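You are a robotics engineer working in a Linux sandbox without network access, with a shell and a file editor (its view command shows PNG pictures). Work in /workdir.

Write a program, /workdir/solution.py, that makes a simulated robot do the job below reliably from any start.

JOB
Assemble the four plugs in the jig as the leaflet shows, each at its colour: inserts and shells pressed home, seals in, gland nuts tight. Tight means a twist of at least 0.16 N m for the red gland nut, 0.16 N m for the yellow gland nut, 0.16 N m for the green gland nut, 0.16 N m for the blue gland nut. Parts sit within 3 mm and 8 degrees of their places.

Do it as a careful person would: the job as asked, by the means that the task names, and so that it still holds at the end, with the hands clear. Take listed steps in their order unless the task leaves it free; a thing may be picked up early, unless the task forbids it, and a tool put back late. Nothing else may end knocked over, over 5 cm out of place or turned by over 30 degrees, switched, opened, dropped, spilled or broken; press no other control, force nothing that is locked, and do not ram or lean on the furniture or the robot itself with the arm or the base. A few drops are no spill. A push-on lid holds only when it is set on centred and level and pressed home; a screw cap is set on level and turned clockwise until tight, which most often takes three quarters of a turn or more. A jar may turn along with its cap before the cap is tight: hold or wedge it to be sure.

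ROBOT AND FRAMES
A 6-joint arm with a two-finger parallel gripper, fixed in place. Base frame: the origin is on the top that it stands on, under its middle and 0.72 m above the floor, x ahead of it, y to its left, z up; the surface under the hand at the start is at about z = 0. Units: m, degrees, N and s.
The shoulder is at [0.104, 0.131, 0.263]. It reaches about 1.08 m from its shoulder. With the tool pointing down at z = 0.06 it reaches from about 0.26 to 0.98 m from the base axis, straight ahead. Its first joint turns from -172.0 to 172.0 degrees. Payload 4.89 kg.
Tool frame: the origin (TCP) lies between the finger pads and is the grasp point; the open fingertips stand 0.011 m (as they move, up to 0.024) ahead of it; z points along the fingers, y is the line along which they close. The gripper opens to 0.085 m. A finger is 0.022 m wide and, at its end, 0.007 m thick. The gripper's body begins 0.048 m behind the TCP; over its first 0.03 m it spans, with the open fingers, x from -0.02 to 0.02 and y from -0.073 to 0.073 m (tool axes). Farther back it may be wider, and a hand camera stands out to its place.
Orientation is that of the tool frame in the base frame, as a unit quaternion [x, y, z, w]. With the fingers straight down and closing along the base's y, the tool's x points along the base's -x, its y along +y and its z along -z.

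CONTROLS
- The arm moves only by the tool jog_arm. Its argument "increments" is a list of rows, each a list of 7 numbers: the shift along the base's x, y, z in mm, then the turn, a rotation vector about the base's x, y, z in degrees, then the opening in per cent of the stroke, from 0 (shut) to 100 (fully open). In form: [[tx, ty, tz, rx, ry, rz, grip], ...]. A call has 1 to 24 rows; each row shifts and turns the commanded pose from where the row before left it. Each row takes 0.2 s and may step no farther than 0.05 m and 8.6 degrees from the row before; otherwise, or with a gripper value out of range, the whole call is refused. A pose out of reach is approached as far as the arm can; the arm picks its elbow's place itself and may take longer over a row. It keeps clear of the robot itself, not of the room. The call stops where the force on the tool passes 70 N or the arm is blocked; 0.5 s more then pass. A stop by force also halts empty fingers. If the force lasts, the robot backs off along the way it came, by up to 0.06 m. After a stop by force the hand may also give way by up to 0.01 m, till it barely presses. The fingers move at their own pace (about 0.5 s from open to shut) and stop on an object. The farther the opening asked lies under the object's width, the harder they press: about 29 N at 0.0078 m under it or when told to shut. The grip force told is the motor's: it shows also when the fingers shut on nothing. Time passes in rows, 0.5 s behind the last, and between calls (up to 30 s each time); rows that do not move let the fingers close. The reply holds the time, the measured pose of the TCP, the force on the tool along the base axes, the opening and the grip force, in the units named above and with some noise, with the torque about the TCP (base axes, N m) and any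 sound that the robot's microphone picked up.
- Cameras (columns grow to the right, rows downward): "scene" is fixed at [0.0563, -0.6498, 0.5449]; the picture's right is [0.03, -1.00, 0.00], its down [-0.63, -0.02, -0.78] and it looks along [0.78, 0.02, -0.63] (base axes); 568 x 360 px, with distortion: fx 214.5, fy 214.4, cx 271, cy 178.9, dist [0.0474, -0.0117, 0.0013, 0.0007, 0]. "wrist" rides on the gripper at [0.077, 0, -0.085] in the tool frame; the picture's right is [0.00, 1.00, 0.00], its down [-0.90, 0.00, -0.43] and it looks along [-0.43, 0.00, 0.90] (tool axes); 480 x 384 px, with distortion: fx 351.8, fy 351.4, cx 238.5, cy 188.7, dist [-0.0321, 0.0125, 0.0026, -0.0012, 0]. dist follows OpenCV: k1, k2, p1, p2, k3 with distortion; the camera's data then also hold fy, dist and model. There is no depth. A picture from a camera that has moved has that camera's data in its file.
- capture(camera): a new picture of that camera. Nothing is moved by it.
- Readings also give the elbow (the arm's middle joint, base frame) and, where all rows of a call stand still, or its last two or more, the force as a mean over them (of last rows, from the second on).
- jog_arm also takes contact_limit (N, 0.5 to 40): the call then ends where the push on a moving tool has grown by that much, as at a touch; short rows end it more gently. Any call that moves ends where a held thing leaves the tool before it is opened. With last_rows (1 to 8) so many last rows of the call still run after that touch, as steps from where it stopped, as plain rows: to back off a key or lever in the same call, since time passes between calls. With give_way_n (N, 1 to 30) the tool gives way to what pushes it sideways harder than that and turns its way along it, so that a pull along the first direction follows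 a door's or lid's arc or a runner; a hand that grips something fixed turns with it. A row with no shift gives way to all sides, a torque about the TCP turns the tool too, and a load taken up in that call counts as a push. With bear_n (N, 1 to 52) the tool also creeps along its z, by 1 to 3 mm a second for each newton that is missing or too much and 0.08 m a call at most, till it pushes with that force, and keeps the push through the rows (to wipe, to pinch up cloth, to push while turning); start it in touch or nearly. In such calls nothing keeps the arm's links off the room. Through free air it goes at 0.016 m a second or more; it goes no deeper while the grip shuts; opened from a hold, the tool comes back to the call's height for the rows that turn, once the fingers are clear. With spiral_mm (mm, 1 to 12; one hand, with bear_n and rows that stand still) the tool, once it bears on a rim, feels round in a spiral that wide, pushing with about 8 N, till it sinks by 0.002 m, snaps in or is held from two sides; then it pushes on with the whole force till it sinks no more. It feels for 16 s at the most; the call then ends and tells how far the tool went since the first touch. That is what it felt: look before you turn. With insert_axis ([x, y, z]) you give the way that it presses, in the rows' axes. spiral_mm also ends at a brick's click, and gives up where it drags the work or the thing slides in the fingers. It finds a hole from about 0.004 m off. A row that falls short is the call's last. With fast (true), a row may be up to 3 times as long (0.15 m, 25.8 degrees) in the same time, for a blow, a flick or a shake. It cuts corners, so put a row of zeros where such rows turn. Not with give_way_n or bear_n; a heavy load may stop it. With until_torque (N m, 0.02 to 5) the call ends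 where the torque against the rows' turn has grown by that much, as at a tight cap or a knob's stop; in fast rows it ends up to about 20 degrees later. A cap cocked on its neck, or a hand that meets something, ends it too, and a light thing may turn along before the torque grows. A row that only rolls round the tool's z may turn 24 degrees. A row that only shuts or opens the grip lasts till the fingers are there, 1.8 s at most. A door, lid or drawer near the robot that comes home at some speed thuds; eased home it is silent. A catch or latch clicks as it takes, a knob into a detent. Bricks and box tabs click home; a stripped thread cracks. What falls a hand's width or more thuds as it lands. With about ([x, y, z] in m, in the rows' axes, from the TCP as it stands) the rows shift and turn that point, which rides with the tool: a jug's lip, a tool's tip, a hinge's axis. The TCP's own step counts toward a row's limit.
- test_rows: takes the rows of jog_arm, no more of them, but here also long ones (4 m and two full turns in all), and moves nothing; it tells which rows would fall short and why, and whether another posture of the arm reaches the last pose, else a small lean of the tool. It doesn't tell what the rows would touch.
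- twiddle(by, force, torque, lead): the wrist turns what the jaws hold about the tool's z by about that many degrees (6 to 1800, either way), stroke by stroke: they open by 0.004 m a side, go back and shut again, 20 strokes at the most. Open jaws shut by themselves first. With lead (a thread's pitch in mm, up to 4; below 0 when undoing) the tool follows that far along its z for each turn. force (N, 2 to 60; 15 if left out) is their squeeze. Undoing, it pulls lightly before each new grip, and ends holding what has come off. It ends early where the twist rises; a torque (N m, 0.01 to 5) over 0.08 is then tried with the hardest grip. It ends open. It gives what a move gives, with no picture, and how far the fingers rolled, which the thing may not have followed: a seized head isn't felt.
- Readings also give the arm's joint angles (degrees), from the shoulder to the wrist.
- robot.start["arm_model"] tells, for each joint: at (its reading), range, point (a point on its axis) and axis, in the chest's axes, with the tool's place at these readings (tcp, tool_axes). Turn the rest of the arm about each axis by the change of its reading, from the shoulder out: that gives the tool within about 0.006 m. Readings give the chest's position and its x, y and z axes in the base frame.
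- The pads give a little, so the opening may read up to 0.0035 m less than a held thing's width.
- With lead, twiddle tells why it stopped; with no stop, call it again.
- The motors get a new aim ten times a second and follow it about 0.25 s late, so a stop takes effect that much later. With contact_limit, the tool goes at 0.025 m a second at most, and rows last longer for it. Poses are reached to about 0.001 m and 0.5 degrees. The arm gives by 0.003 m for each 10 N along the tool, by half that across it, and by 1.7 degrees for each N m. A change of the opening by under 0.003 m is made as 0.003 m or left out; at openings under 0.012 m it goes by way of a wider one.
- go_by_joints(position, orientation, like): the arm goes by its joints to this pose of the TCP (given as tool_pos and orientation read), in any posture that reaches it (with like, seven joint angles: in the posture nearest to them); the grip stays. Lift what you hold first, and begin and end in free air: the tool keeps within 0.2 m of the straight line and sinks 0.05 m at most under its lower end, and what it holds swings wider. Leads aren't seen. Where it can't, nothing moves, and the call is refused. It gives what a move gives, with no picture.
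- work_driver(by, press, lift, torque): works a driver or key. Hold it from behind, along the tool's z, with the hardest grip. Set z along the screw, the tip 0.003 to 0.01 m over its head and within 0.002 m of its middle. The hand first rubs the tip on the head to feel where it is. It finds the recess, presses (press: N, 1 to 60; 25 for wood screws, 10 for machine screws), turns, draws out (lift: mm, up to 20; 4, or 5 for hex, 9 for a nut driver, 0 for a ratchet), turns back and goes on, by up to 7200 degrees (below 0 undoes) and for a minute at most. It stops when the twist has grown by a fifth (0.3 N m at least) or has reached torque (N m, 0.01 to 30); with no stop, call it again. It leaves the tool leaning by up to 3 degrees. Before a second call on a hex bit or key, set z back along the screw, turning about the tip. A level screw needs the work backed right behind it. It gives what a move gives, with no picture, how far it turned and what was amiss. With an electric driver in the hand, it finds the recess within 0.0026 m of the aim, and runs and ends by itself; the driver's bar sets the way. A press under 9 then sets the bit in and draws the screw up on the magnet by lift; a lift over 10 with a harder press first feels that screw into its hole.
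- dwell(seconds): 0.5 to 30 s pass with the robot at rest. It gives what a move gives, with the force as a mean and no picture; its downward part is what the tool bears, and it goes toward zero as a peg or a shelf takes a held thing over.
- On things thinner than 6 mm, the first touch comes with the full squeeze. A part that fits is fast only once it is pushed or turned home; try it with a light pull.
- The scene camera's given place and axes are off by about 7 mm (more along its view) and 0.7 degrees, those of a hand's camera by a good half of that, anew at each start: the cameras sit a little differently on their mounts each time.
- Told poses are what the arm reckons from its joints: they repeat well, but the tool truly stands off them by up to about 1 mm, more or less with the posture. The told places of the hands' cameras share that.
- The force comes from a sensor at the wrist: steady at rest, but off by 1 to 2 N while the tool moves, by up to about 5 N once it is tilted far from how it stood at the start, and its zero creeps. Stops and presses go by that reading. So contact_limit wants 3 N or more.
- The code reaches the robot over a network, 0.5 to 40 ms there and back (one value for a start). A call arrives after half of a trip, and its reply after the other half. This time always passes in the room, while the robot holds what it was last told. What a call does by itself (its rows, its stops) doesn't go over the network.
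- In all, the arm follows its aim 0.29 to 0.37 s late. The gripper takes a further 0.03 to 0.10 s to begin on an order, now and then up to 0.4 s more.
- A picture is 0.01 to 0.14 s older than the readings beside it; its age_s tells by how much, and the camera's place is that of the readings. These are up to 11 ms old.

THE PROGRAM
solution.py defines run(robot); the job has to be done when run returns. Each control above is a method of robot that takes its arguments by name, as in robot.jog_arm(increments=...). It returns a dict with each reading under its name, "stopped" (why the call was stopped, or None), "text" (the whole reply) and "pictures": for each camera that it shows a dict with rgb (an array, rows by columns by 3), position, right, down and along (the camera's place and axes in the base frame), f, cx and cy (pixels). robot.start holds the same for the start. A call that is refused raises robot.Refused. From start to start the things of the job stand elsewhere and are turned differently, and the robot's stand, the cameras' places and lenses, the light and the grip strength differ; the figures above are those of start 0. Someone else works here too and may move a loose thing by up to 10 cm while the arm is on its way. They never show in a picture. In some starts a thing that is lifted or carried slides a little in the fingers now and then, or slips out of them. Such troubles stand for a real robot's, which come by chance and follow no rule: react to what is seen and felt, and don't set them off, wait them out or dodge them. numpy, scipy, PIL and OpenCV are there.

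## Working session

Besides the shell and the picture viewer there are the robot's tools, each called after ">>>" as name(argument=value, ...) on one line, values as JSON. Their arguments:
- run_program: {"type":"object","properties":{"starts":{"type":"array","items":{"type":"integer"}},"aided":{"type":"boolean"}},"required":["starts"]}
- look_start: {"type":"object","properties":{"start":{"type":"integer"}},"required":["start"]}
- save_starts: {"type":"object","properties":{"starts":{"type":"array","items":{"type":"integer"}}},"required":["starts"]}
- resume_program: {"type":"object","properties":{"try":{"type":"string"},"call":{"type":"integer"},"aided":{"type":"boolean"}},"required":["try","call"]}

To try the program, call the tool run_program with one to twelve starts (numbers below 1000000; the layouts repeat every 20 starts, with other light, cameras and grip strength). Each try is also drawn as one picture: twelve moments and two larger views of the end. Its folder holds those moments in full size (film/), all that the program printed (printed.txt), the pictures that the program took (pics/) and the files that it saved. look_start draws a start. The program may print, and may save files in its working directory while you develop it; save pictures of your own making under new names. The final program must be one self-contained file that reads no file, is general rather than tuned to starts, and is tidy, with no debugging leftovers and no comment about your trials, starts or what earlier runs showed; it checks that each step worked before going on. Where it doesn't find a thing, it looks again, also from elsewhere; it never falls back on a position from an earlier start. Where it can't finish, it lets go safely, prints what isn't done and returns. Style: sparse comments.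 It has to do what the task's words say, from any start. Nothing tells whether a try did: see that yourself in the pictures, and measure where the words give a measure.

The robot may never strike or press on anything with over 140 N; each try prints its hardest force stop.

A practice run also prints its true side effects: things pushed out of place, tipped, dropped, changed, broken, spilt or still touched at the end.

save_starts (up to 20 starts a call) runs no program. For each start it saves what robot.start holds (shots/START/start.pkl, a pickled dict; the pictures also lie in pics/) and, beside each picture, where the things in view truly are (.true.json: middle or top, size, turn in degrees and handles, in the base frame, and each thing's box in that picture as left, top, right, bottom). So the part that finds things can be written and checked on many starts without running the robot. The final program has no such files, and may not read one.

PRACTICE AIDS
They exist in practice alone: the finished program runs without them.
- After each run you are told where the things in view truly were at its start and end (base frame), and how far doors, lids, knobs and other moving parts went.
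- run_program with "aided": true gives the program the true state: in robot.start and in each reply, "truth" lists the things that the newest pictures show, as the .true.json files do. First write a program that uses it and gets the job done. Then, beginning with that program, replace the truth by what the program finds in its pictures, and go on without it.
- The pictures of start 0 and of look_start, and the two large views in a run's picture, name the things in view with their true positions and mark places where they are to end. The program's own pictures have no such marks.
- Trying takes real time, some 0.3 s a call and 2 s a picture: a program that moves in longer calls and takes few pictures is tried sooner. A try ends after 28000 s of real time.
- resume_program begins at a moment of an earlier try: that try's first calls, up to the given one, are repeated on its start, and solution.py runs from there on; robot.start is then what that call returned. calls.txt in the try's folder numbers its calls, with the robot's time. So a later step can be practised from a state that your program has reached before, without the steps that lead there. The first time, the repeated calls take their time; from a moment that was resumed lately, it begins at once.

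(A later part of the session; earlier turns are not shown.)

>>> run_program(starts=[252,250,251,253,254,255,256,257,272,292])

```text
start 252: the program ran to its end; ended at 1470 s after 1139 calls; force stops 0; side effects: none; picture: runs/068_start252/film.png
truly, at the start (base frame, m): cord seal middle [0.311, -0.774, 0.009], turned -173.0 degrees; cord seal middle [0.385, -0.721, 0.009], turned -152.0 degrees; cord seal middle [0.422, -0.782, 0.009], turned -56.0 degrees; cord seal middle [0.292, -0.982, 0.009], turned 34.0 degrees; red pin insert middle [0.274, -0.223, 0.027], turned -89.0 degrees; red plug shell middle [0.16, -0.811, 0.022], turned -54.0 degrees; red gland nut middle [0.318, -0.357, 0.011], turned -61.0 degrees; yellow pin insert middle [0.208, -0.202, 0.028], turned 94.0 degrees; yellow plug shell middle [0.254, -0.93, 0.022], turned -116.0 degrees; yellow gland nut middle [0.405, -0.425, 0.011], turned -88.0 degrees; green pin insert middle [0.274, -0.289, 0.027], turned -89.0 degrees; green plug shell middle [0.163, -0.714, 0.022], turned -36.0 degrees; green gland nut middle [0.416, -0.338, 0.011], turned -100.0 degrees; blue pin insert middle [0.229, -0.37, 0.022], turned 47.0 degrees; blue plug shell middle [0.335, -0.825, 0.022], turned -85.0 degrees; blue gland nut middle [0.508, -0.293, 0.011], turned 88.0 degrees
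truly, at the end (base frame, m): cord seal middle [0.26, -0.533, 0.075], turned -150.0 degrees; cord seal middle [0.261, -0.459, 0.076], turned 163.0 degrees; cord seal middle [0.26, -0.607, 0.075], turned -167.0 degrees; cord seal middle [0.26, -0.681, 0.075], turned 33.0 degrees; red plug shell middle [0.26, -0.459, 0.053], turned -11.0 degrees; red gland nut middle [0.26, -0.459, 0.077], turned -131.0 degrees; yellow pin insert middle [0.26, -0.533, 0.029], turned 89.0 degrees; yellow plug shell middle [0.26, -0.533, 0.052], turned -73.0 degrees; yellow gland nut middle [0.26, -0.533, 0.077], turned -131.0 degrees; green pin insert middle [0.26, -0.607, 0.029], turned -90.0 degrees; green plug shell middle [0.26, -0.607, 0.052], turned -126.0 degrees; green gland nut middle [0.26, -0.607, 0.077], turned 32.0 degrees; blue plug shell middle [0.26, -0.681, 0.052], turned -75.0 degrees; blue gland nut middle [0.26, -0.681, 0.077], turned 76.0 degrees; plug leaflet middle [0.557, -0.553, 0.133], turned -92.0 degrees; slotted block middle [0.283, -0.271, 0.012], turned -87.0 degrees
Trouble: the yellow insert is wedged in the block, so the others go first.
Trouble: the yellow insert is wedged in the block, so the others go first.
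red plug: assembled
yellow plug: assembled
green plug: assembled
blue plug: assembled

start 250: the program ran to its end; ended at 1081 s after 901 calls; force stops 0; side effects: none; picture: runs/068_start250/film.png
truly, at the start (base frame, m): cord seal middle [0.424, -0.662, 0.009], turned -86.0 degrees; cord seal middle [0.298, -0.819, 0.009], turned -60.0 degrees; cord seal middle [0.427, -0.834, 0.009], turned -153.0 degrees; cord seal middle [0.343, -0.839, 0.009], turned 162.0 degrees; red pin insert middle [0.256, -0.294, 0.027], turned -84.0 degrees; red plug shell middle [0.229, -0.84, 0.022], turned -58.0 degrees; red gland nut middle [0.373, -0.356, 0.011], turned -110.0 degrees; yellow pin insert middle [0.327, -0.203, 0.022], turned -51.0 degrees; yellow plug shell middle [0.265, -0.913, 0.022], turned -82.0 degrees; yellow gland nut middle [0.382, -0.408, 0.011], turned -68.0 degrees; green pin insert middle [0.262, -0.359, 0.027], turned -84.0 degrees; green plug shell middle [0.149, -0.633, 0.022], turned -68.0 degrees; green gland nut middle [0.488, -0.286, 0.011], turned 149.0 degrees; blue pin insert middle [0.196, -0.366, 0.027], turned -84.0 degrees; blue plug shell middle [0.355, -0.767, 0.022], turned -3.0 degrees; blue gland nut middle [0.425, -0.312, 0.011], turned -137.0 degrees
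truly, at the end (base frame, m): cord seal middle [0.261, -0.459, 0.075], turned -87.0 degrees; cord seal middle [0.26, -0.533, 0.075], turned -49.0 degrees; cord seal middle [0.26, -0.681, 0.075], turned 161.0 degrees; cord seal middle [0.261, -0.607, 0.076], turned -172.0 degrees; red plug shell middle [0.261, -0.459, 0.052], turned -120.0 degrees; red gland nut middle [0.261, -0.459, 0.076], turned -101.0 degrees; yellow pin insert middle [0.26, -0.533, 0.029], turned -91.0 degrees; yellow plug shell middle [0.26, -0.532, 0.052], turned -93.0 degrees; yellow gland nut middle [0.26, -0.532, 0.076], turned 138.0 degrees; green pin insert middle [0.26, -0.607, 0.029], turned -90.0 degrees; green plug shell middle [0.26, -0.607, 0.053], turned -30.0 degrees; green gland nut middle [0.26, -0.607, 0.077], turned 119.0 degrees; blue plug shell middle [0.26, -0.681, 0.052], turned -33.0 degrees; blue gland nut middle [0.26, -0.681, 0.076], turned 120.0 degrees; plug leaflet middle [0.558, -0.58, 0.133], turned -88.0 degrees; slotted block middle [0.226, -0.33, 0.012], turned -84.0 degrees
red plug: assembled
yellow plug: assembled
green plug: assembled
blue plug: assembled

start 251: the program ran to its end; ended at 1209 s after 959 calls; force stops 0; side effects: none; picture: runs/068_start251/film.png
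truly, at the start (base frame, m): cord seal middle [0.423, -0.305, 0.009], turned 7.0 degrees; cord seal middle [0.286, -0.372, 0.009], turned 5.0 degrees; cord seal middle [0.206, -0.379, 0.009], turned -86.0 degrees; cord seal middle [0.201, -0.463, 0.009], turned -8.0 degrees; red pin insert middle [0.785, -0.311, 0.018], turned -172.0 degrees; red plug shell middle [0.162, -0.146, 0.022], turned -84.0 degrees; red gland nut middle [0.841, -0.42, 0.011], turned -33.0 degrees; yellow pin insert middle [0.88, -0.143, 0.022], turned -101.0 degrees; yellow plug shell middle [0.166, -0.281, 0.022], turned -82.0 degrees; yellow gland nut middle [0.719, -0.292, 0.011], turned -146.0 degrees; green pin insert middle [0.626, -0.297, 0.022], turned -152.0 degrees; green plug shell middle [0.368, -0.11, 0.022], turned -48.0 degrees; green gland nut middle [0.677, -0.352, 0.011], turned 97.0 degrees; blue pin insert middle [0.678, -0.136, 0.027], turned -170.0 degrees; blue plug shell middle [0.274, -0.23, 0.022], turned -89.0 degrees; blue gland nut middle [0.868, -0.288, 0.011], turned -60.0 degrees
truly, at the end (base frame, m): cord seal middle [0.591, -0.21, 0.076], turned 46.0 degrees; cord seal middle [0.517, -0.21, 0.075], turned 47.0 degrees; cord seal middle [0.444, -0.21, 0.075], turned -12.0 degrees; cord seal middle [0.37, -0.21, 0.075], turned 9.0 degrees; red plug shell middle [0.591, -0.21, 0.053], turned 6.0 degrees; red gland nut middle [0.591, -0.21, 0.077], turned -109.0 degrees; yellow pin insert middle [0.517, -0.21, 0.029], turned 179.0 degrees; yellow plug shell middle [0.517, -0.21, 0.052], turned -68.0 degrees; yellow gland nut middle [0.517, -0.21, 0.077], turned 134.0 degrees; green pin insert middle [0.443, -0.21, 0.029], turned -180.0 degrees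; green plug shell middle [0.443, -0.21, 0.052], turned -78.0 degrees; green gland nut middle [0.443, -0.21, 0.076], turned 13.0 degrees; blue plug shell middle [0.369, -0.21, 0.052], turned -89.0 degrees; blue gland nut middle [0.369, -0.21, 0.077], turned -45.0 degrees; plug leaflet middle [0.481, -0.515, 0.133], turned 175.0 degrees; slotted block middle [0.717, -0.162, 0.012], turned -170.0 degrees
Trouble: the red gland nut has moved.
Trouble: the red gland nut is not where it was.
red plug: assembled
yellow plug: assembled
green plug: assembled
blue plug: assembled

start 253: the program ran to its end; ended at 1115 s after 921 calls; force stops 0; side effects: none; picture: runs/068_start253/film.png
truly, at the start (base frame, m): cord seal middle [0.418, -0.846, 0.009], turned 168.0 degrees; cord seal middle [0.282, -0.956, 0.009], turned 116.0 degrees; red pin insert middle [0.318, -0.272, 0.027], turned -90.0 degrees; red plug shell middle [0.149, -0.798, 0.022], turned 119.0 degrees; red gland nut middle [0.437, -0.3, 0.011], turned -63.0 degrees; yellow pin insert middle [0.104, -0.342, 0.022], turned -12.0 degrees; yellow plug shell middle [0.263, -0.895, 0.022], turned 85.0 degrees; yellow gland nut middle [0.391, -0.429, 0.011], turned 100.0 degrees; green pin insert middle [0.313, -0.405, 0.018], turned 138.0 degrees; green plug shell middle [0.246, -0.784, 0.022], turned -70.0 degrees; green gland nut middle [0.411, -0.368, 0.011], turned -21.0 degrees; blue pin insert middle [0.252, -0.338, 0.027], turned -90.0 degrees; blue plug shell middle [0.376, -0.774, 0.022], turned -10.0 degrees; blue gland nut middle [0.565, -0.28, 0.011], turned 150.0 degrees; grey lead middle [0.425, -0.074, 0.003]; slotted block middle [0.285, -0.305, 0.012], turned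 -90.0 degrees
truly, at the end (base frame, m): cord seal middle [0.26, -0.459, 0.075], turned -139.0 degrees; cord seal middle [0.26, -0.607, 0.076], turned 122.0 degrees; cord seal middle [0.26, -0.533, 0.076], turned 162.0 degrees; cord seal middle [0.26, -0.682, 0.075], turned 115.0 degrees; red plug shell middle [0.26, -0.459, 0.052], turned 164.0 degrees; red gland nut middle [0.26, -0.459, 0.077], turned -95.0 degrees; yellow pin insert middle [0.26, -0.533, 0.029], turned 90.0 degrees; yellow plug shell middle [0.26, -0.533, 0.053], turned 115.0 degrees; yellow gland nut middle [0.26, -0.533, 0.077], turned 26.0 degrees; green pin insert middle [0.26, -0.607, 0.029], turned 90.0 degrees; green plug shell middle [0.26, -0.607, 0.053], turned -85.0 degrees; green gland nut middle [0.26, -0.607, 0.077], turned -21.0 degrees; blue plug shell middle [0.26, -0.681, 0.052], turned -16.0 degrees; blue gland nut middle [0.26, -0.681, 0.076], turned 168.0 degrees; plug leaflet middle [0.568, -0.581, 0.133], turned -90.0 degrees; slotted block middle [0.285, -0.305, 0.012], turned -90.0 degrees
red plug: assembled
yellow plug: assembled
green plug: assembled
blue plug: assembled

start 254: the program ran to its end; ended at 1251 s after 956 calls; force stops 0; side effects: none; picture: runs/068_start254/film.png
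truly, at the start (base frame, m): cord seal middle [0.341, -0.712, 0.009], turned -125.0 degrees; cord seal middle [0.423, -0.739, 0.009], turned -5.0 degrees; cord seal middle [0.497, -0.849, 0.009], turned 120.0 degrees; cord seal middle [0.438, -0.922, 0.009], turned 26.0 degrees; red pin insert middle [0.336, -0.277, 0.022], turned 117.0 degrees; red plug shell middle [0.267, -0.963, 0.022], turned -20.0 degrees; red gland nut middle [0.422, -0.27, 0.011], turned 162.0 degrees; yellow pin insert middle [0.188, -0.284, 0.027], turned -95.0 degrees; yellow plug shell middle [0.431, -0.833, 0.022], turned 94.0 degrees; yellow gland nut middle [0.36, -0.42, 0.011], turned -42.0 degrees; green pin insert middle [0.248, -0.356, 0.027], turned -95.0 degrees; green plug shell middle [0.15, -0.697, 0.022], turned -97.0 degrees; green gland nut middle [0.418, -0.411, 0.011], turned -4.0 degrees; blue pin insert middle [0.182, -0.35, 0.027], turned -95.0 degrees; blue plug shell middle [0.225, -0.815, 0.022], turned -64.0 degrees; blue gland nut middle [0.457, -0.217, 0.011], turned -79.0 degrees
truly, at the end (base frame, m): cord seal middle [0.26, -0.459, 0.076], turned -125.0 degrees; cord seal middle [0.26, -0.533, 0.075], turned 25.0 degrees; cord seal middle [0.26, -0.607, 0.075], turned 43.0 degrees; cord seal middle [0.26, -0.681, 0.076], turned 16.0 degrees; red plug shell middle [0.26, -0.459, 0.053], turned 26.0 degrees; red gland nut middle [0.26, -0.459, 0.077], turned 72.0 degrees; yellow pin insert middle [0.26, -0.533, 0.029], turned -91.0 degrees; yellow plug shell middle [0.26, -0.533, 0.052], turned 79.0 degrees; yellow gland nut middle [0.26, -0.533, 0.077], turned -87.0 degrees; green pin insert middle [0.26, -0.607, 0.029], turned -91.0 degrees; green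 plug shell middle [0.26, -0.607, 0.053], turned -98.0 degrees; green gland nut middle [0.26, -0.607, 0.077], turned -45.0 degrees; blue plug shell middle [0.26, -0.681, 0.053], turned -79.0 degrees; blue gland nut middle [0.26, -0.681, 0.077], turned -76.0 degrees; plug leaflet middle [0.562, -0.555, 0.133], turned -92.0 degrees; slotted block middle [0.218, -0.32, 0.012], turned -95.0 degrees
red plug: assembled
yellow plug: assembled
green plug: assembled
blue plug: assembled

start 255: the program ran to its end; ended at 1602 s after 1291 calls; force stops 0; side effects: none; picture: runs/068_start255/film.png
truly, at the start (base frame, m): cord seal middle [0.8, -0.259, 0.009], turned 69.0 degrees; cord seal middle [0.849, -0.462, 0.009], turned -179.0 degrees; cord seal middle [0.916, -0.508, 0.009], turned -174.0 degrees; cord seal middle [1.008, -0.424, 0.009], turned -172.0 degrees; red pin insert middle [0.515, 0.028, 0.022], turned 25.0 degrees; red plug shell middle [0.896, -0.581, 0.022], turned 79.0 degrees; red gland nut middle [0.578, 0.003, 0.011], turned -171.0 degrees; yellow pin insert middle [0.341, -0.184, 0.027], turned -101.0 degrees; yellow plug shell middle [0.79, -0.519, 0.022], turned -66.0 degrees; yellow gland nut middle [0.573, -0.112, 0.011], turned -18.0 degrees; green pin insert middle [0.456, -0.127, 0.027], turned -14.0 degrees; green plug shell middle [0.589, -0.454, 0.022], turned -137.0 degrees; green gland nut middle [0.719, -0.02, 0.011], turned 109.0 degrees; blue pin insert middle [0.502, -0.227, 0.019], turned -27.0 degrees; blue plug shell middle [0.826, -0.416, 0.022], turned -121.0 degrees; blue gland nut middle [0.498, -0.048, 0.011], turned 74.0 degrees
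truly, at the end (base frame, m): cord seal middle [0.579, -0.212, 0.076], turned 24.0 degrees; cord seal middle [0.632, -0.264, 0.076], turned 133.0 degrees; cord seal middle [0.684, -0.316, 0.076], turned 153.0 degrees; cord seal middle [0.736, -0.369, 0.075], turned 175.0 degrees; red plug shell middle [0.579, -0.211, 0.053], turned 125.0 degrees; red gland nut middle [0.579, -0.211, 0.077], turned -17.0 degrees; yellow pin insert middle [0.631, -0.264, 0.029], turned -45.0 degrees; yellow plug shell middle [0.631, -0.264, 0.053], turned -60.0 degrees; yellow gland nut middle [0.631, -0.264, 0.077], turned -75.0 degrees; green pin insert middle [0.684, -0.316, 0.029], turned -45.0 degrees; green plug shell middle [0.684, -0.316, 0.053], turned -123.0 degrees; green gland nut middle [0.684, -0.316, 0.077], turned -100.0 degrees; blue plug shell middle [0.736, -0.368, 0.052], turned -152.0 degrees; blue gland nut middle [0.736, -0.368, 0.077], turned 93.0 degrees; plug leaflet middle [0.96, -0.175, 0.133], turned -45.0 degrees; slotted block middle [0.417, -0.151, 0.012], turned -14.0 degrees
Trouble: the arm was stopped on its way: stopped in row 5: the held thing left the tool; the commanded pose is now the measured one.
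Trouble: the fingers did not close on the green gland nut.
Trouble: the green gland nut is not where it was.
Trouble: the arm was stopped on its way: stopped in row 10: the held thing left the tool; the commanded pose is now the measured one.
Trouble: the arm was stopped on its way: stopped in row 6: the held thing left the tool; the commanded pose is now the measured one.
red plug: assembled
yellow plug: assembled
green plug: assembled
blue plug: assembled

start 256: the program ran to its end; ended at 1146 s after 916 calls; force stops 0; side effects: none; picture: runs/068_start256/film.png
truly, at the start (base frame, m): cord seal middle [0.887, -0.32, 0.009], turned 133.0 degrees; cord seal middle [0.835, -0.31, 0.009], turned 12.0 degrees; cord seal middle [0.967, -0.427, 0.009], turned 170.0 degrees; cord seal middle [0.916, -0.421, 0.009], turned -130.0 degrees; red pin insert middle [0.38, -0.02, 0.022], turned 17.0 degrees; red plug shell middle [0.611, -0.564, 0.022], turned 118.0 degrees; red gland nut middle [0.718, 0.105, 0.011], turned 19.0 degrees; yellow pin insert middle [0.422, -0.115, 0.027], turned -38.0 degrees; yellow plug shell middle [0.897, -0.475, 0.022], turned -174.0 degrees; yellow gland nut middle [0.594, -0.082, 0.011], turned -53.0 degrees; green pin insert middle [0.514, -0.103, 0.027], turned -38.0 degrees; green plug shell middle [0.802, -0.458, 0.022], turned -159.0 degrees; green gland nut middle [0.637, 0.006, 0.011], turned 157.0 degrees; blue pin insert middle [0.474, -0.155, 0.027], turned -38.0 degrees; blue plug shell middle [0.835, -0.372, 0.022], turned 45.0 degrees; blue gland nut middle [0.502, 0.064, 0.011], turned 179.0 degrees
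truly, at the end (base frame, m): cord seal middle [0.632, -0.264, 0.075], turned 162.0 degrees; cord seal middle [0.579, -0.211, 0.076], turned 36.0 degrees; cord seal middle [0.736, -0.369, 0.076], turned 106.0 degrees; cord seal middle [0.684, -0.316, 0.076], turned 154.0 degrees; red plug shell middle [0.579, -0.211, 0.053], turned 147.0 degrees; red gland nut middle [0.579, -0.211, 0.077], turned -73.0 degrees; yellow pin insert middle [0.631, -0.264, 0.029], turned -45.0 degrees; yellow plug shell middle [0.631, -0.264, 0.052], turned 82.0 degrees; yellow gland nut middle [0.631, -0.264, 0.077], turned -124.0 degrees; green pin insert middle [0.684, -0.316, 0.029], turned -45.0 degrees; green plug shell middle [0.684, -0.316, 0.053], turned -128.0 degrees; green gland nut middle [0.684, -0.316, 0.077], turned 160.0 degrees; blue plug shell middle [0.736, -0.368, 0.053], turned 30.0 degrees; blue gland nut middle [0.736, -0.368, 0.077], turned -161.0 degrees; plug leaflet middle [0.903, -0.101, 0.133], turned -46.0 degrees; slotted block middle [0.468, -0.109, 0.012], turned -38.0 degrees
red plug: assembled
yellow plug: assembled
green plug: assembled
blue plug: assembled

start 257: the program ran to its end; ended at 1198 s after 951 calls; force stops 1, the hardest at 70 N; side effects: none; picture: runs/068_start257/film.png
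truly, at the start (base frame, m): cord seal middle [0.875, -0.393, 0.009], turned 150.0 degrees; cord seal middle [0.889, -0.32, 0.009], turned 174.0 degrees; cord seal middle [0.933, -0.371, 0.009], turned -12.0 degrees; cord seal middle [0.959, -0.487, 0.009], turned 51.0 degrees; red pin insert middle [0.376, -0.095, 0.027], turned -13.0 degrees; red plug shell middle [0.694, -0.568, 0.022], turned -137.0 degrees; red gland nut middle [0.672, 0.049, 0.011], turned -137.0 degrees; yellow pin insert middle [0.361, -0.16, 0.027], turned -13.0 degrees; yellow plug shell middle [0.896, -0.474, 0.022], turned -76.0 degrees; yellow gland nut middle [0.616, -0.066, 0.011], turned -142.0 degrees; green pin insert middle [0.44, -0.11, 0.027], turned -13.0 degrees; green plug shell middle [0.815, -0.426, 0.022], turned 70.0 degrees; green gland nut middle [0.546, -0.065, 0.011], turned -149.0 degrees; blue pin insert middle [0.426, -0.174, 0.027], turned -13.0 degrees; blue plug shell middle [0.836, -0.346, 0.022], turned -61.0 degrees; blue gland nut middle [0.58, 0.113, 0.011], turned 107.0 degrees
truly, at the end (base frame, m): cord seal middle [0.631, -0.264, 0.076], turned -167.0 degrees; cord seal middle [0.579, -0.211, 0.076], turned 114.0 degrees; cord seal middle [0.684, -0.316, 0.076], turned -58.0 degrees; cord seal middle [0.736, -0.369, 0.076], turned 48.0 degrees; red plug shell middle [0.579, -0.211, 0.053], turned -122.0 degrees; red gland nut middle [0.579, -0.211, 0.077], turned 134.0 degrees; yellow pin insert middle [0.631, -0.264, 0.029], turned -45.0 degrees; yellow plug shell middle [0.631, -0.264, 0.053], turned -91.0 degrees; yellow gland nut middle [0.631, -0.264, 0.077], turned 142.0 degrees; green pin insert middle [0.684, -0.316, 0.029], turned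 -45.0 degrees; green plug shell middle [0.684, -0.316, 0.053], turned 100.0 degrees; green gland nut middle [0.684, -0.316, 0.077], turned 113.0 degrees; blue plug shell middle [0.736, -0.368, 0.053], turned -106.0 degrees; blue gland nut middle [0.736, -0.368, 0.077], turned -39.0 degrees; plug leaflet middle [0.913, -0.113, 0.133], turned -41.0 degrees; slotted block middle [0.401, -0.135, 0.012], turned -13.0 degrees
Trouble: the red gland nut has moved.
Trouble: the red gland nut is not where it was.
red plug: assembled
yellow plug: assembled
green plug: assembled
blue plug: assembled

start 272: the program ran to its end; ended at 1174 s after 970 calls; force stops 0; side effects: none; picture: runs/068_start272/film.png
truly, at the start (base frame, m): cord seal middle [0.311, -0.774, 0.009], turned -173.0 degrees; cord seal middle [0.385, -0.721, 0.009], turned -152.0 degrees; cord seal middle [0.422, -0.783, 0.009], turned -56.0 degrees; cord seal middle [0.292, -0.982, 0.009], turned 34.0 degrees; red pin insert middle [0.273, -0.223, 0.027], turned -89.0 degrees; red plug shell middle [0.16, -0.811, 0.022], turned -54.0 degrees; red gland nut middle [0.318, -0.357, 0.011], turned -61.0 degrees; yellow pin insert middle [0.208, -0.203, 0.028], turned 94.0 degrees; yellow plug shell middle [0.253, -0.93, 0.022], turned -117.0 degrees; yellow gland nut middle [0.405, -0.425, 0.011], turned -88.0 degrees; green pin insert middle [0.274, -0.289, 0.027], turned -89.0 degrees; green plug shell middle [0.163, -0.714, 0.022], turned -36.0 degrees; green gland nut middle [0.416, -0.338, 0.011], turned -100.0 degrees; blue pin insert middle [0.229, -0.37, 0.022], turned 47.0 degrees; blue plug shell middle [0.335, -0.826, 0.022], turned -85.0 degrees; blue gland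 nut middle [0.508, -0.293, 0.011], turned 88.0 degrees
truly, at the end (base frame, m): cord seal middle [0.26, -0.533, 0.075], turned 157.0 degrees; cord seal middle [0.26, -0.459, 0.076], turned -139.0 degrees; cord seal middle [0.26, -0.607, 0.076], turned -103.0 degrees; cord seal middle [0.261, -0.681, 0.075], turned -14.0 degrees; red plug shell middle [0.26, -0.459, 0.053], turned -84.0 degrees; red gland nut middle [0.26, -0.459, 0.077], turned -125.0 degrees; yellow pin insert middle [0.26, -0.533, 0.029], turned 89.0 degrees; yellow plug shell middle [0.26, -0.533, 0.052], turned -74.0 degrees; yellow gland nut middle [0.26, -0.533, 0.077], turned -166.0 degrees; green pin insert middle [0.26, -0.607, 0.029], turned -90.0 degrees; green plug shell middle [0.26, -0.607, 0.053], turned -4.0 degrees; green gland nut middle [0.26, -0.607, 0.077], turned 152.0 degrees; blue plug shell middle [0.26, -0.681, 0.053], turned -86.0 degrees; blue gland nut middle [0.26, -0.681, 0.077], turned 60.0 degrees; plug leaflet middle [0.557, -0.554, 0.133], turned -92.0 degrees; slotted block middle [0.257, -0.29, 0.012], turned -87.0 degrees
Trouble: the yellow insert is wedged in the block, so the others go first.
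Trouble: the yellow insert is wedged in the block, so the others go first.
red plug: assembled
yellow plug: assembled
green plug: assembled
blue plug: assembled

start 292: the program ran to its end; ended at 1511 s after 1193 calls; force stops 5, the hardest at 70 N; side effects: none; picture: runs/068_start292/film.png
truly, at the start (base frame, m): cord seal middle [0.311, -0.774, 0.009], turned -173.0 degrees; cord seal middle [0.385, -0.721, 0.009], turned -152.0 degrees; cord seal middle [0.422, -0.782, 0.009], turned -56.0 degrees; cord seal middle [0.292, -0.982, 0.009], turned 34.0 degrees; red pin insert middle [0.274, -0.223, 0.027], turned -89.0 degrees; red plug shell middle [0.16, -0.811, 0.022], turned -54.0 degrees; red gland nut middle [0.318, -0.357, 0.011], turned -61.0 degrees; yellow pin insert middle [0.208, -0.202, 0.028], turned 94.0 degrees; yellow plug shell middle [0.254, -0.93, 0.022], turned -116.0 degrees; yellow gland nut middle [0.405, -0.425, 0.011], turned -88.0 degrees; green pin insert middle [0.274, -0.289, 0.027], turned -89.0 degrees; green plug shell middle [0.163, -0.714, 0.022], turned -36.0 degrees; green gland nut middle [0.416, -0.338, 0.011], turned -100.0 degrees; blue pin insert middle [0.229, -0.37, 0.022], turned 47.0 degrees; blue plug shell middle [0.335, -0.825, 0.022], turned -85.0 degrees; blue gland nut middle [0.508, -0.293, 0.011], turned 88.0 degrees
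truly, at the end (base frame, m): cord seal middle [0.26, -0.533, 0.076], turned -142.0 degrees; cord seal middle [0.26, -0.459, 0.075], turned -130.0 degrees; cord seal middle [0.26, -0.607, 0.076], turned -92.0 degrees; cord seal middle [0.261, -0.681, 0.076], turned 36.0 degrees; red plug shell middle [0.26, -0.459, 0.052], turned -98.0 degrees; red gland nut middle [0.26, -0.459, 0.077], turned -62.0 degrees; yellow pin insert middle [0.26, -0.533, 0.029], turned 90.0 degrees; yellow plug shell middle [0.26, -0.533, 0.053], turned -87.0 degrees; yellow gland nut middle [0.26, -0.533, 0.077], turned -121.0 degrees; green pin insert middle [0.26, -0.607, 0.029], turned -90.0 degrees; green plug shell middle [0.26, -0.607, 0.053], turned -13.0 degrees; green gland nut middle [0.26, -0.607, 0.077], turned 156.0 degrees; blue plug shell middle [0.26, -0.681, 0.053], turned -89.0 degrees; blue gland nut middle [0.26, -0.681, 0.077], turned 62.0 degrees; plug leaflet middle [0.557, -0.553, 0.133], turned -92.0 degrees; slotted block middle [0.278, -0.279, 0.012], turned -84.0 degrees
truly, parts that move: brown mailer left inner wall turns from 90 (shut) to 0 (open) degrees: 0 at the start, 0 to 0 on the way, 0 at the end
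Trouble: the yellow insert is wedged in the block, so the others go first.
Trouble: the yellow insert is wedged in the block, so the others go first.
Trouble: the red gland nut has moved.
Trouble: the red gland nut is not where it was.
Trouble: the arm was stopped on its way: stopped in row 4: the held thing left the tool; the commanded pose is now the measured one.
Trouble: found no place for the red gland nut.
red plug: assembled
yellow plug: assembled
green plug: assembled
blue plug: assembled
```

View /workdir/runs/068_start292/film.png

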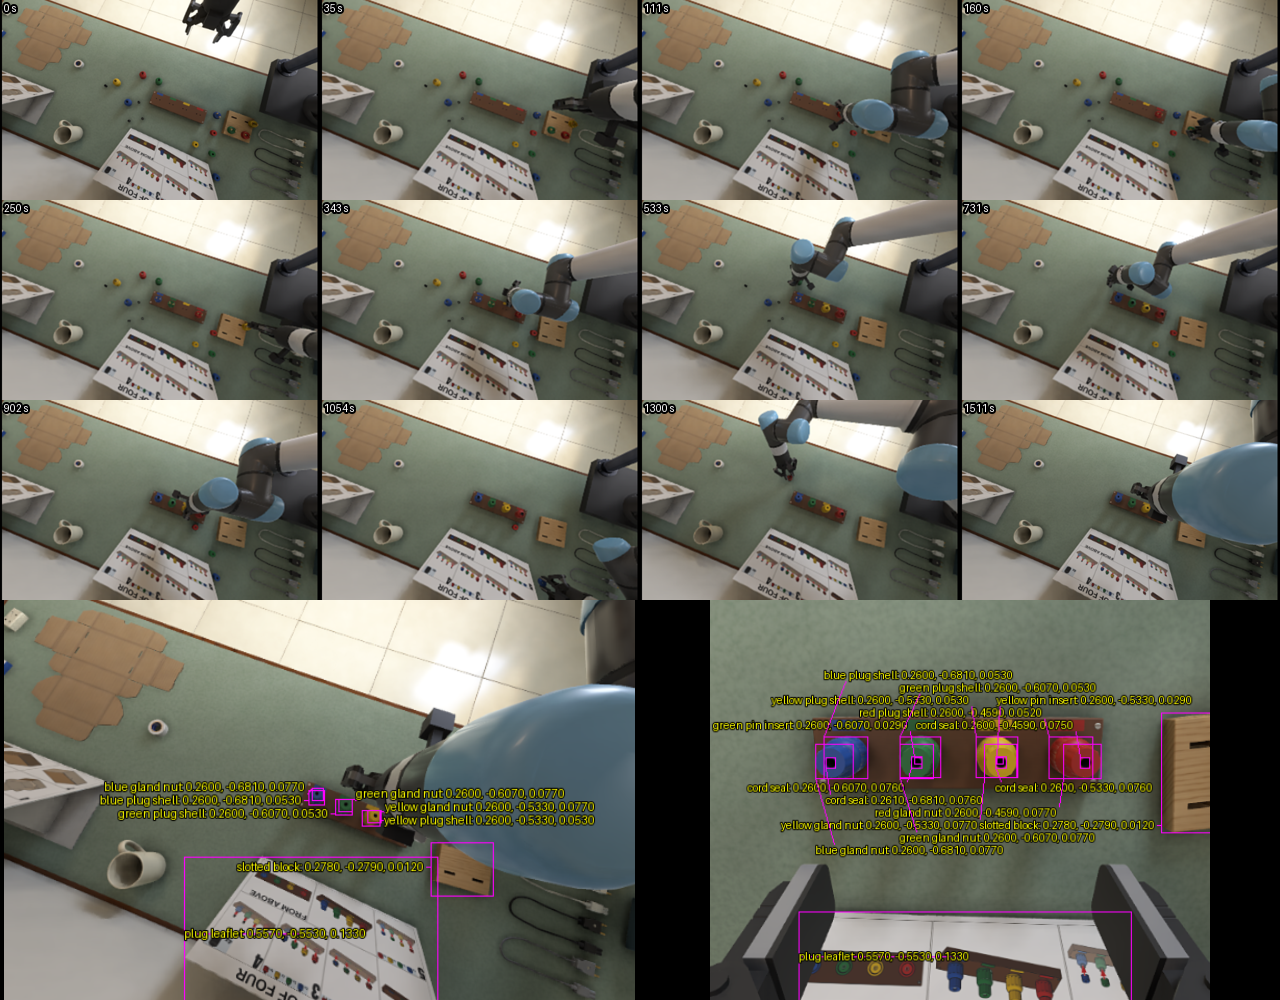

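```bash
cd /workdir && ls runs/068_start292 | head -20 && cat runs/068_start292/printed.txt && grep -n -i "force\|stop" runs/068_start292/calls.txt | head -30; head -5 runs/068_start292/calls.txt | cut -c1-300; grep -n -i "force\|stop" runs/068_start257/calls.txt | head | cut -c1-300
```

```text
calls.txt
film
film.png
pics
printed.txt
solution.py
Trouble: the yellow insert is wedged in the block, so the others go first.
Trouble: the yellow insert is wedged in the block, so the others go first.
Trouble: the red gland nut has moved.
Trouble: the red gland nut is not where it was.
Trouble: the arm was stopped on its way: stopped in row 4: the held thing left the tool; the commanded pose is now the measured one.
Trouble: found no place for the red gland nut.
red plug: assembled
yellow plug: assembled
green plug: assembled
blue plug: assembled
1 2.3 s jog_arm
2 5.2 s jog_arm
3 5.2 s capture
4 6.9 s test_rows
5 10.0 s jog_arm
```

```bash
cd /workdir && awk '{print $4}' runs/068_start257/calls.txt | sort | uniq -c; awk 'NF>4' runs/068_start257/calls.txt | head -20 | cut -c1-250; ls runs/068_start257/pics | wc -l; ls runs/068_start257/film; cat dev_main.py; cat tmp/lv.sh; ls src; wc -l src/*
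```

```text
    129 capture
     34 go_by_joints
    628 jog_arm
    160 test_rows
262
00_0s.png
01_38s.png
02_98s.png
03_142s.png
04_197s.png
05_278s.png
06_432s.png
07_592s.png
08_775s.png
09_905s.png
10_1058s.png
11_1198s.png
import sys; sys.path.insert(0,'/workdir')
import lib
from lib import *
from dev import *
def run(robot):
    t0=time.time(); spy=Spy(robot); watch(lib,spy); import os; int(os.getcwd().split('start')[-1])>=2000 and drops(lib,spy)
    lib.print=lambda *a:(say('PRINT',*a),'not done' in str(a) and print(*a))
    try: lib.run(spy)
    except Exception: say(traceback.format_exc()); print(traceback.format_exc()[-600:])
    say('real',time.time()-t0,'cpu',time.process_time()); print('real',round(time.time()-t0),'cpu',round(time.process_time()),'calls',spy.n)
for d in runs/$1_start*; do echo "=== $d"; awk '/>> make_room|>> rock/{f=1} f{print} /<< move_on/&&g{exit} />> rock/{g=1}' $d/log.txt | grep -E "TRUTH|SEEN|<< as_seen|Error|Trouble|!!|passed its limit|jog 11|changed by as much|>> put_away" | sed -e 's/stops so far: [0-9]*, the hardest at [0-9]* N//' -e 's/(the readings are.*//' -e 's/the force on the tool passed its limit at/FORCE/' -e 's/the force on the tool changed.*/contact/' -e 's/ j6 [-0-9.]*//' -e 's/array//g' -e 's/ block None//' | awk '/jog 11/&&!/FORCE/{if(k++%2)next} {print}' | cut -c1-130; done
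10_head.py
15_hand.py
20_view.py
30_jig.py
40_parts.py
45_fit.py
50_bench.py
60_arm.py
70_stock.py
75_grasp.py
80_handling.py
85_wedged.py
90_job.py
   103 src/10_head.py
   119 src/15_hand.py
    95 src/20_view.py
    99 src/30_jig.py
   114 src/40_parts.py
   240 src/45_fit.py
   164 src/50_bench.py
   202 src/60_arm.py
   107 src/70_stock.py
   131 src/75_grasp.py
   377 src/80_handling.py
   115 src/85_wedged.py
   204 src/90_job.py
  2070 total
```

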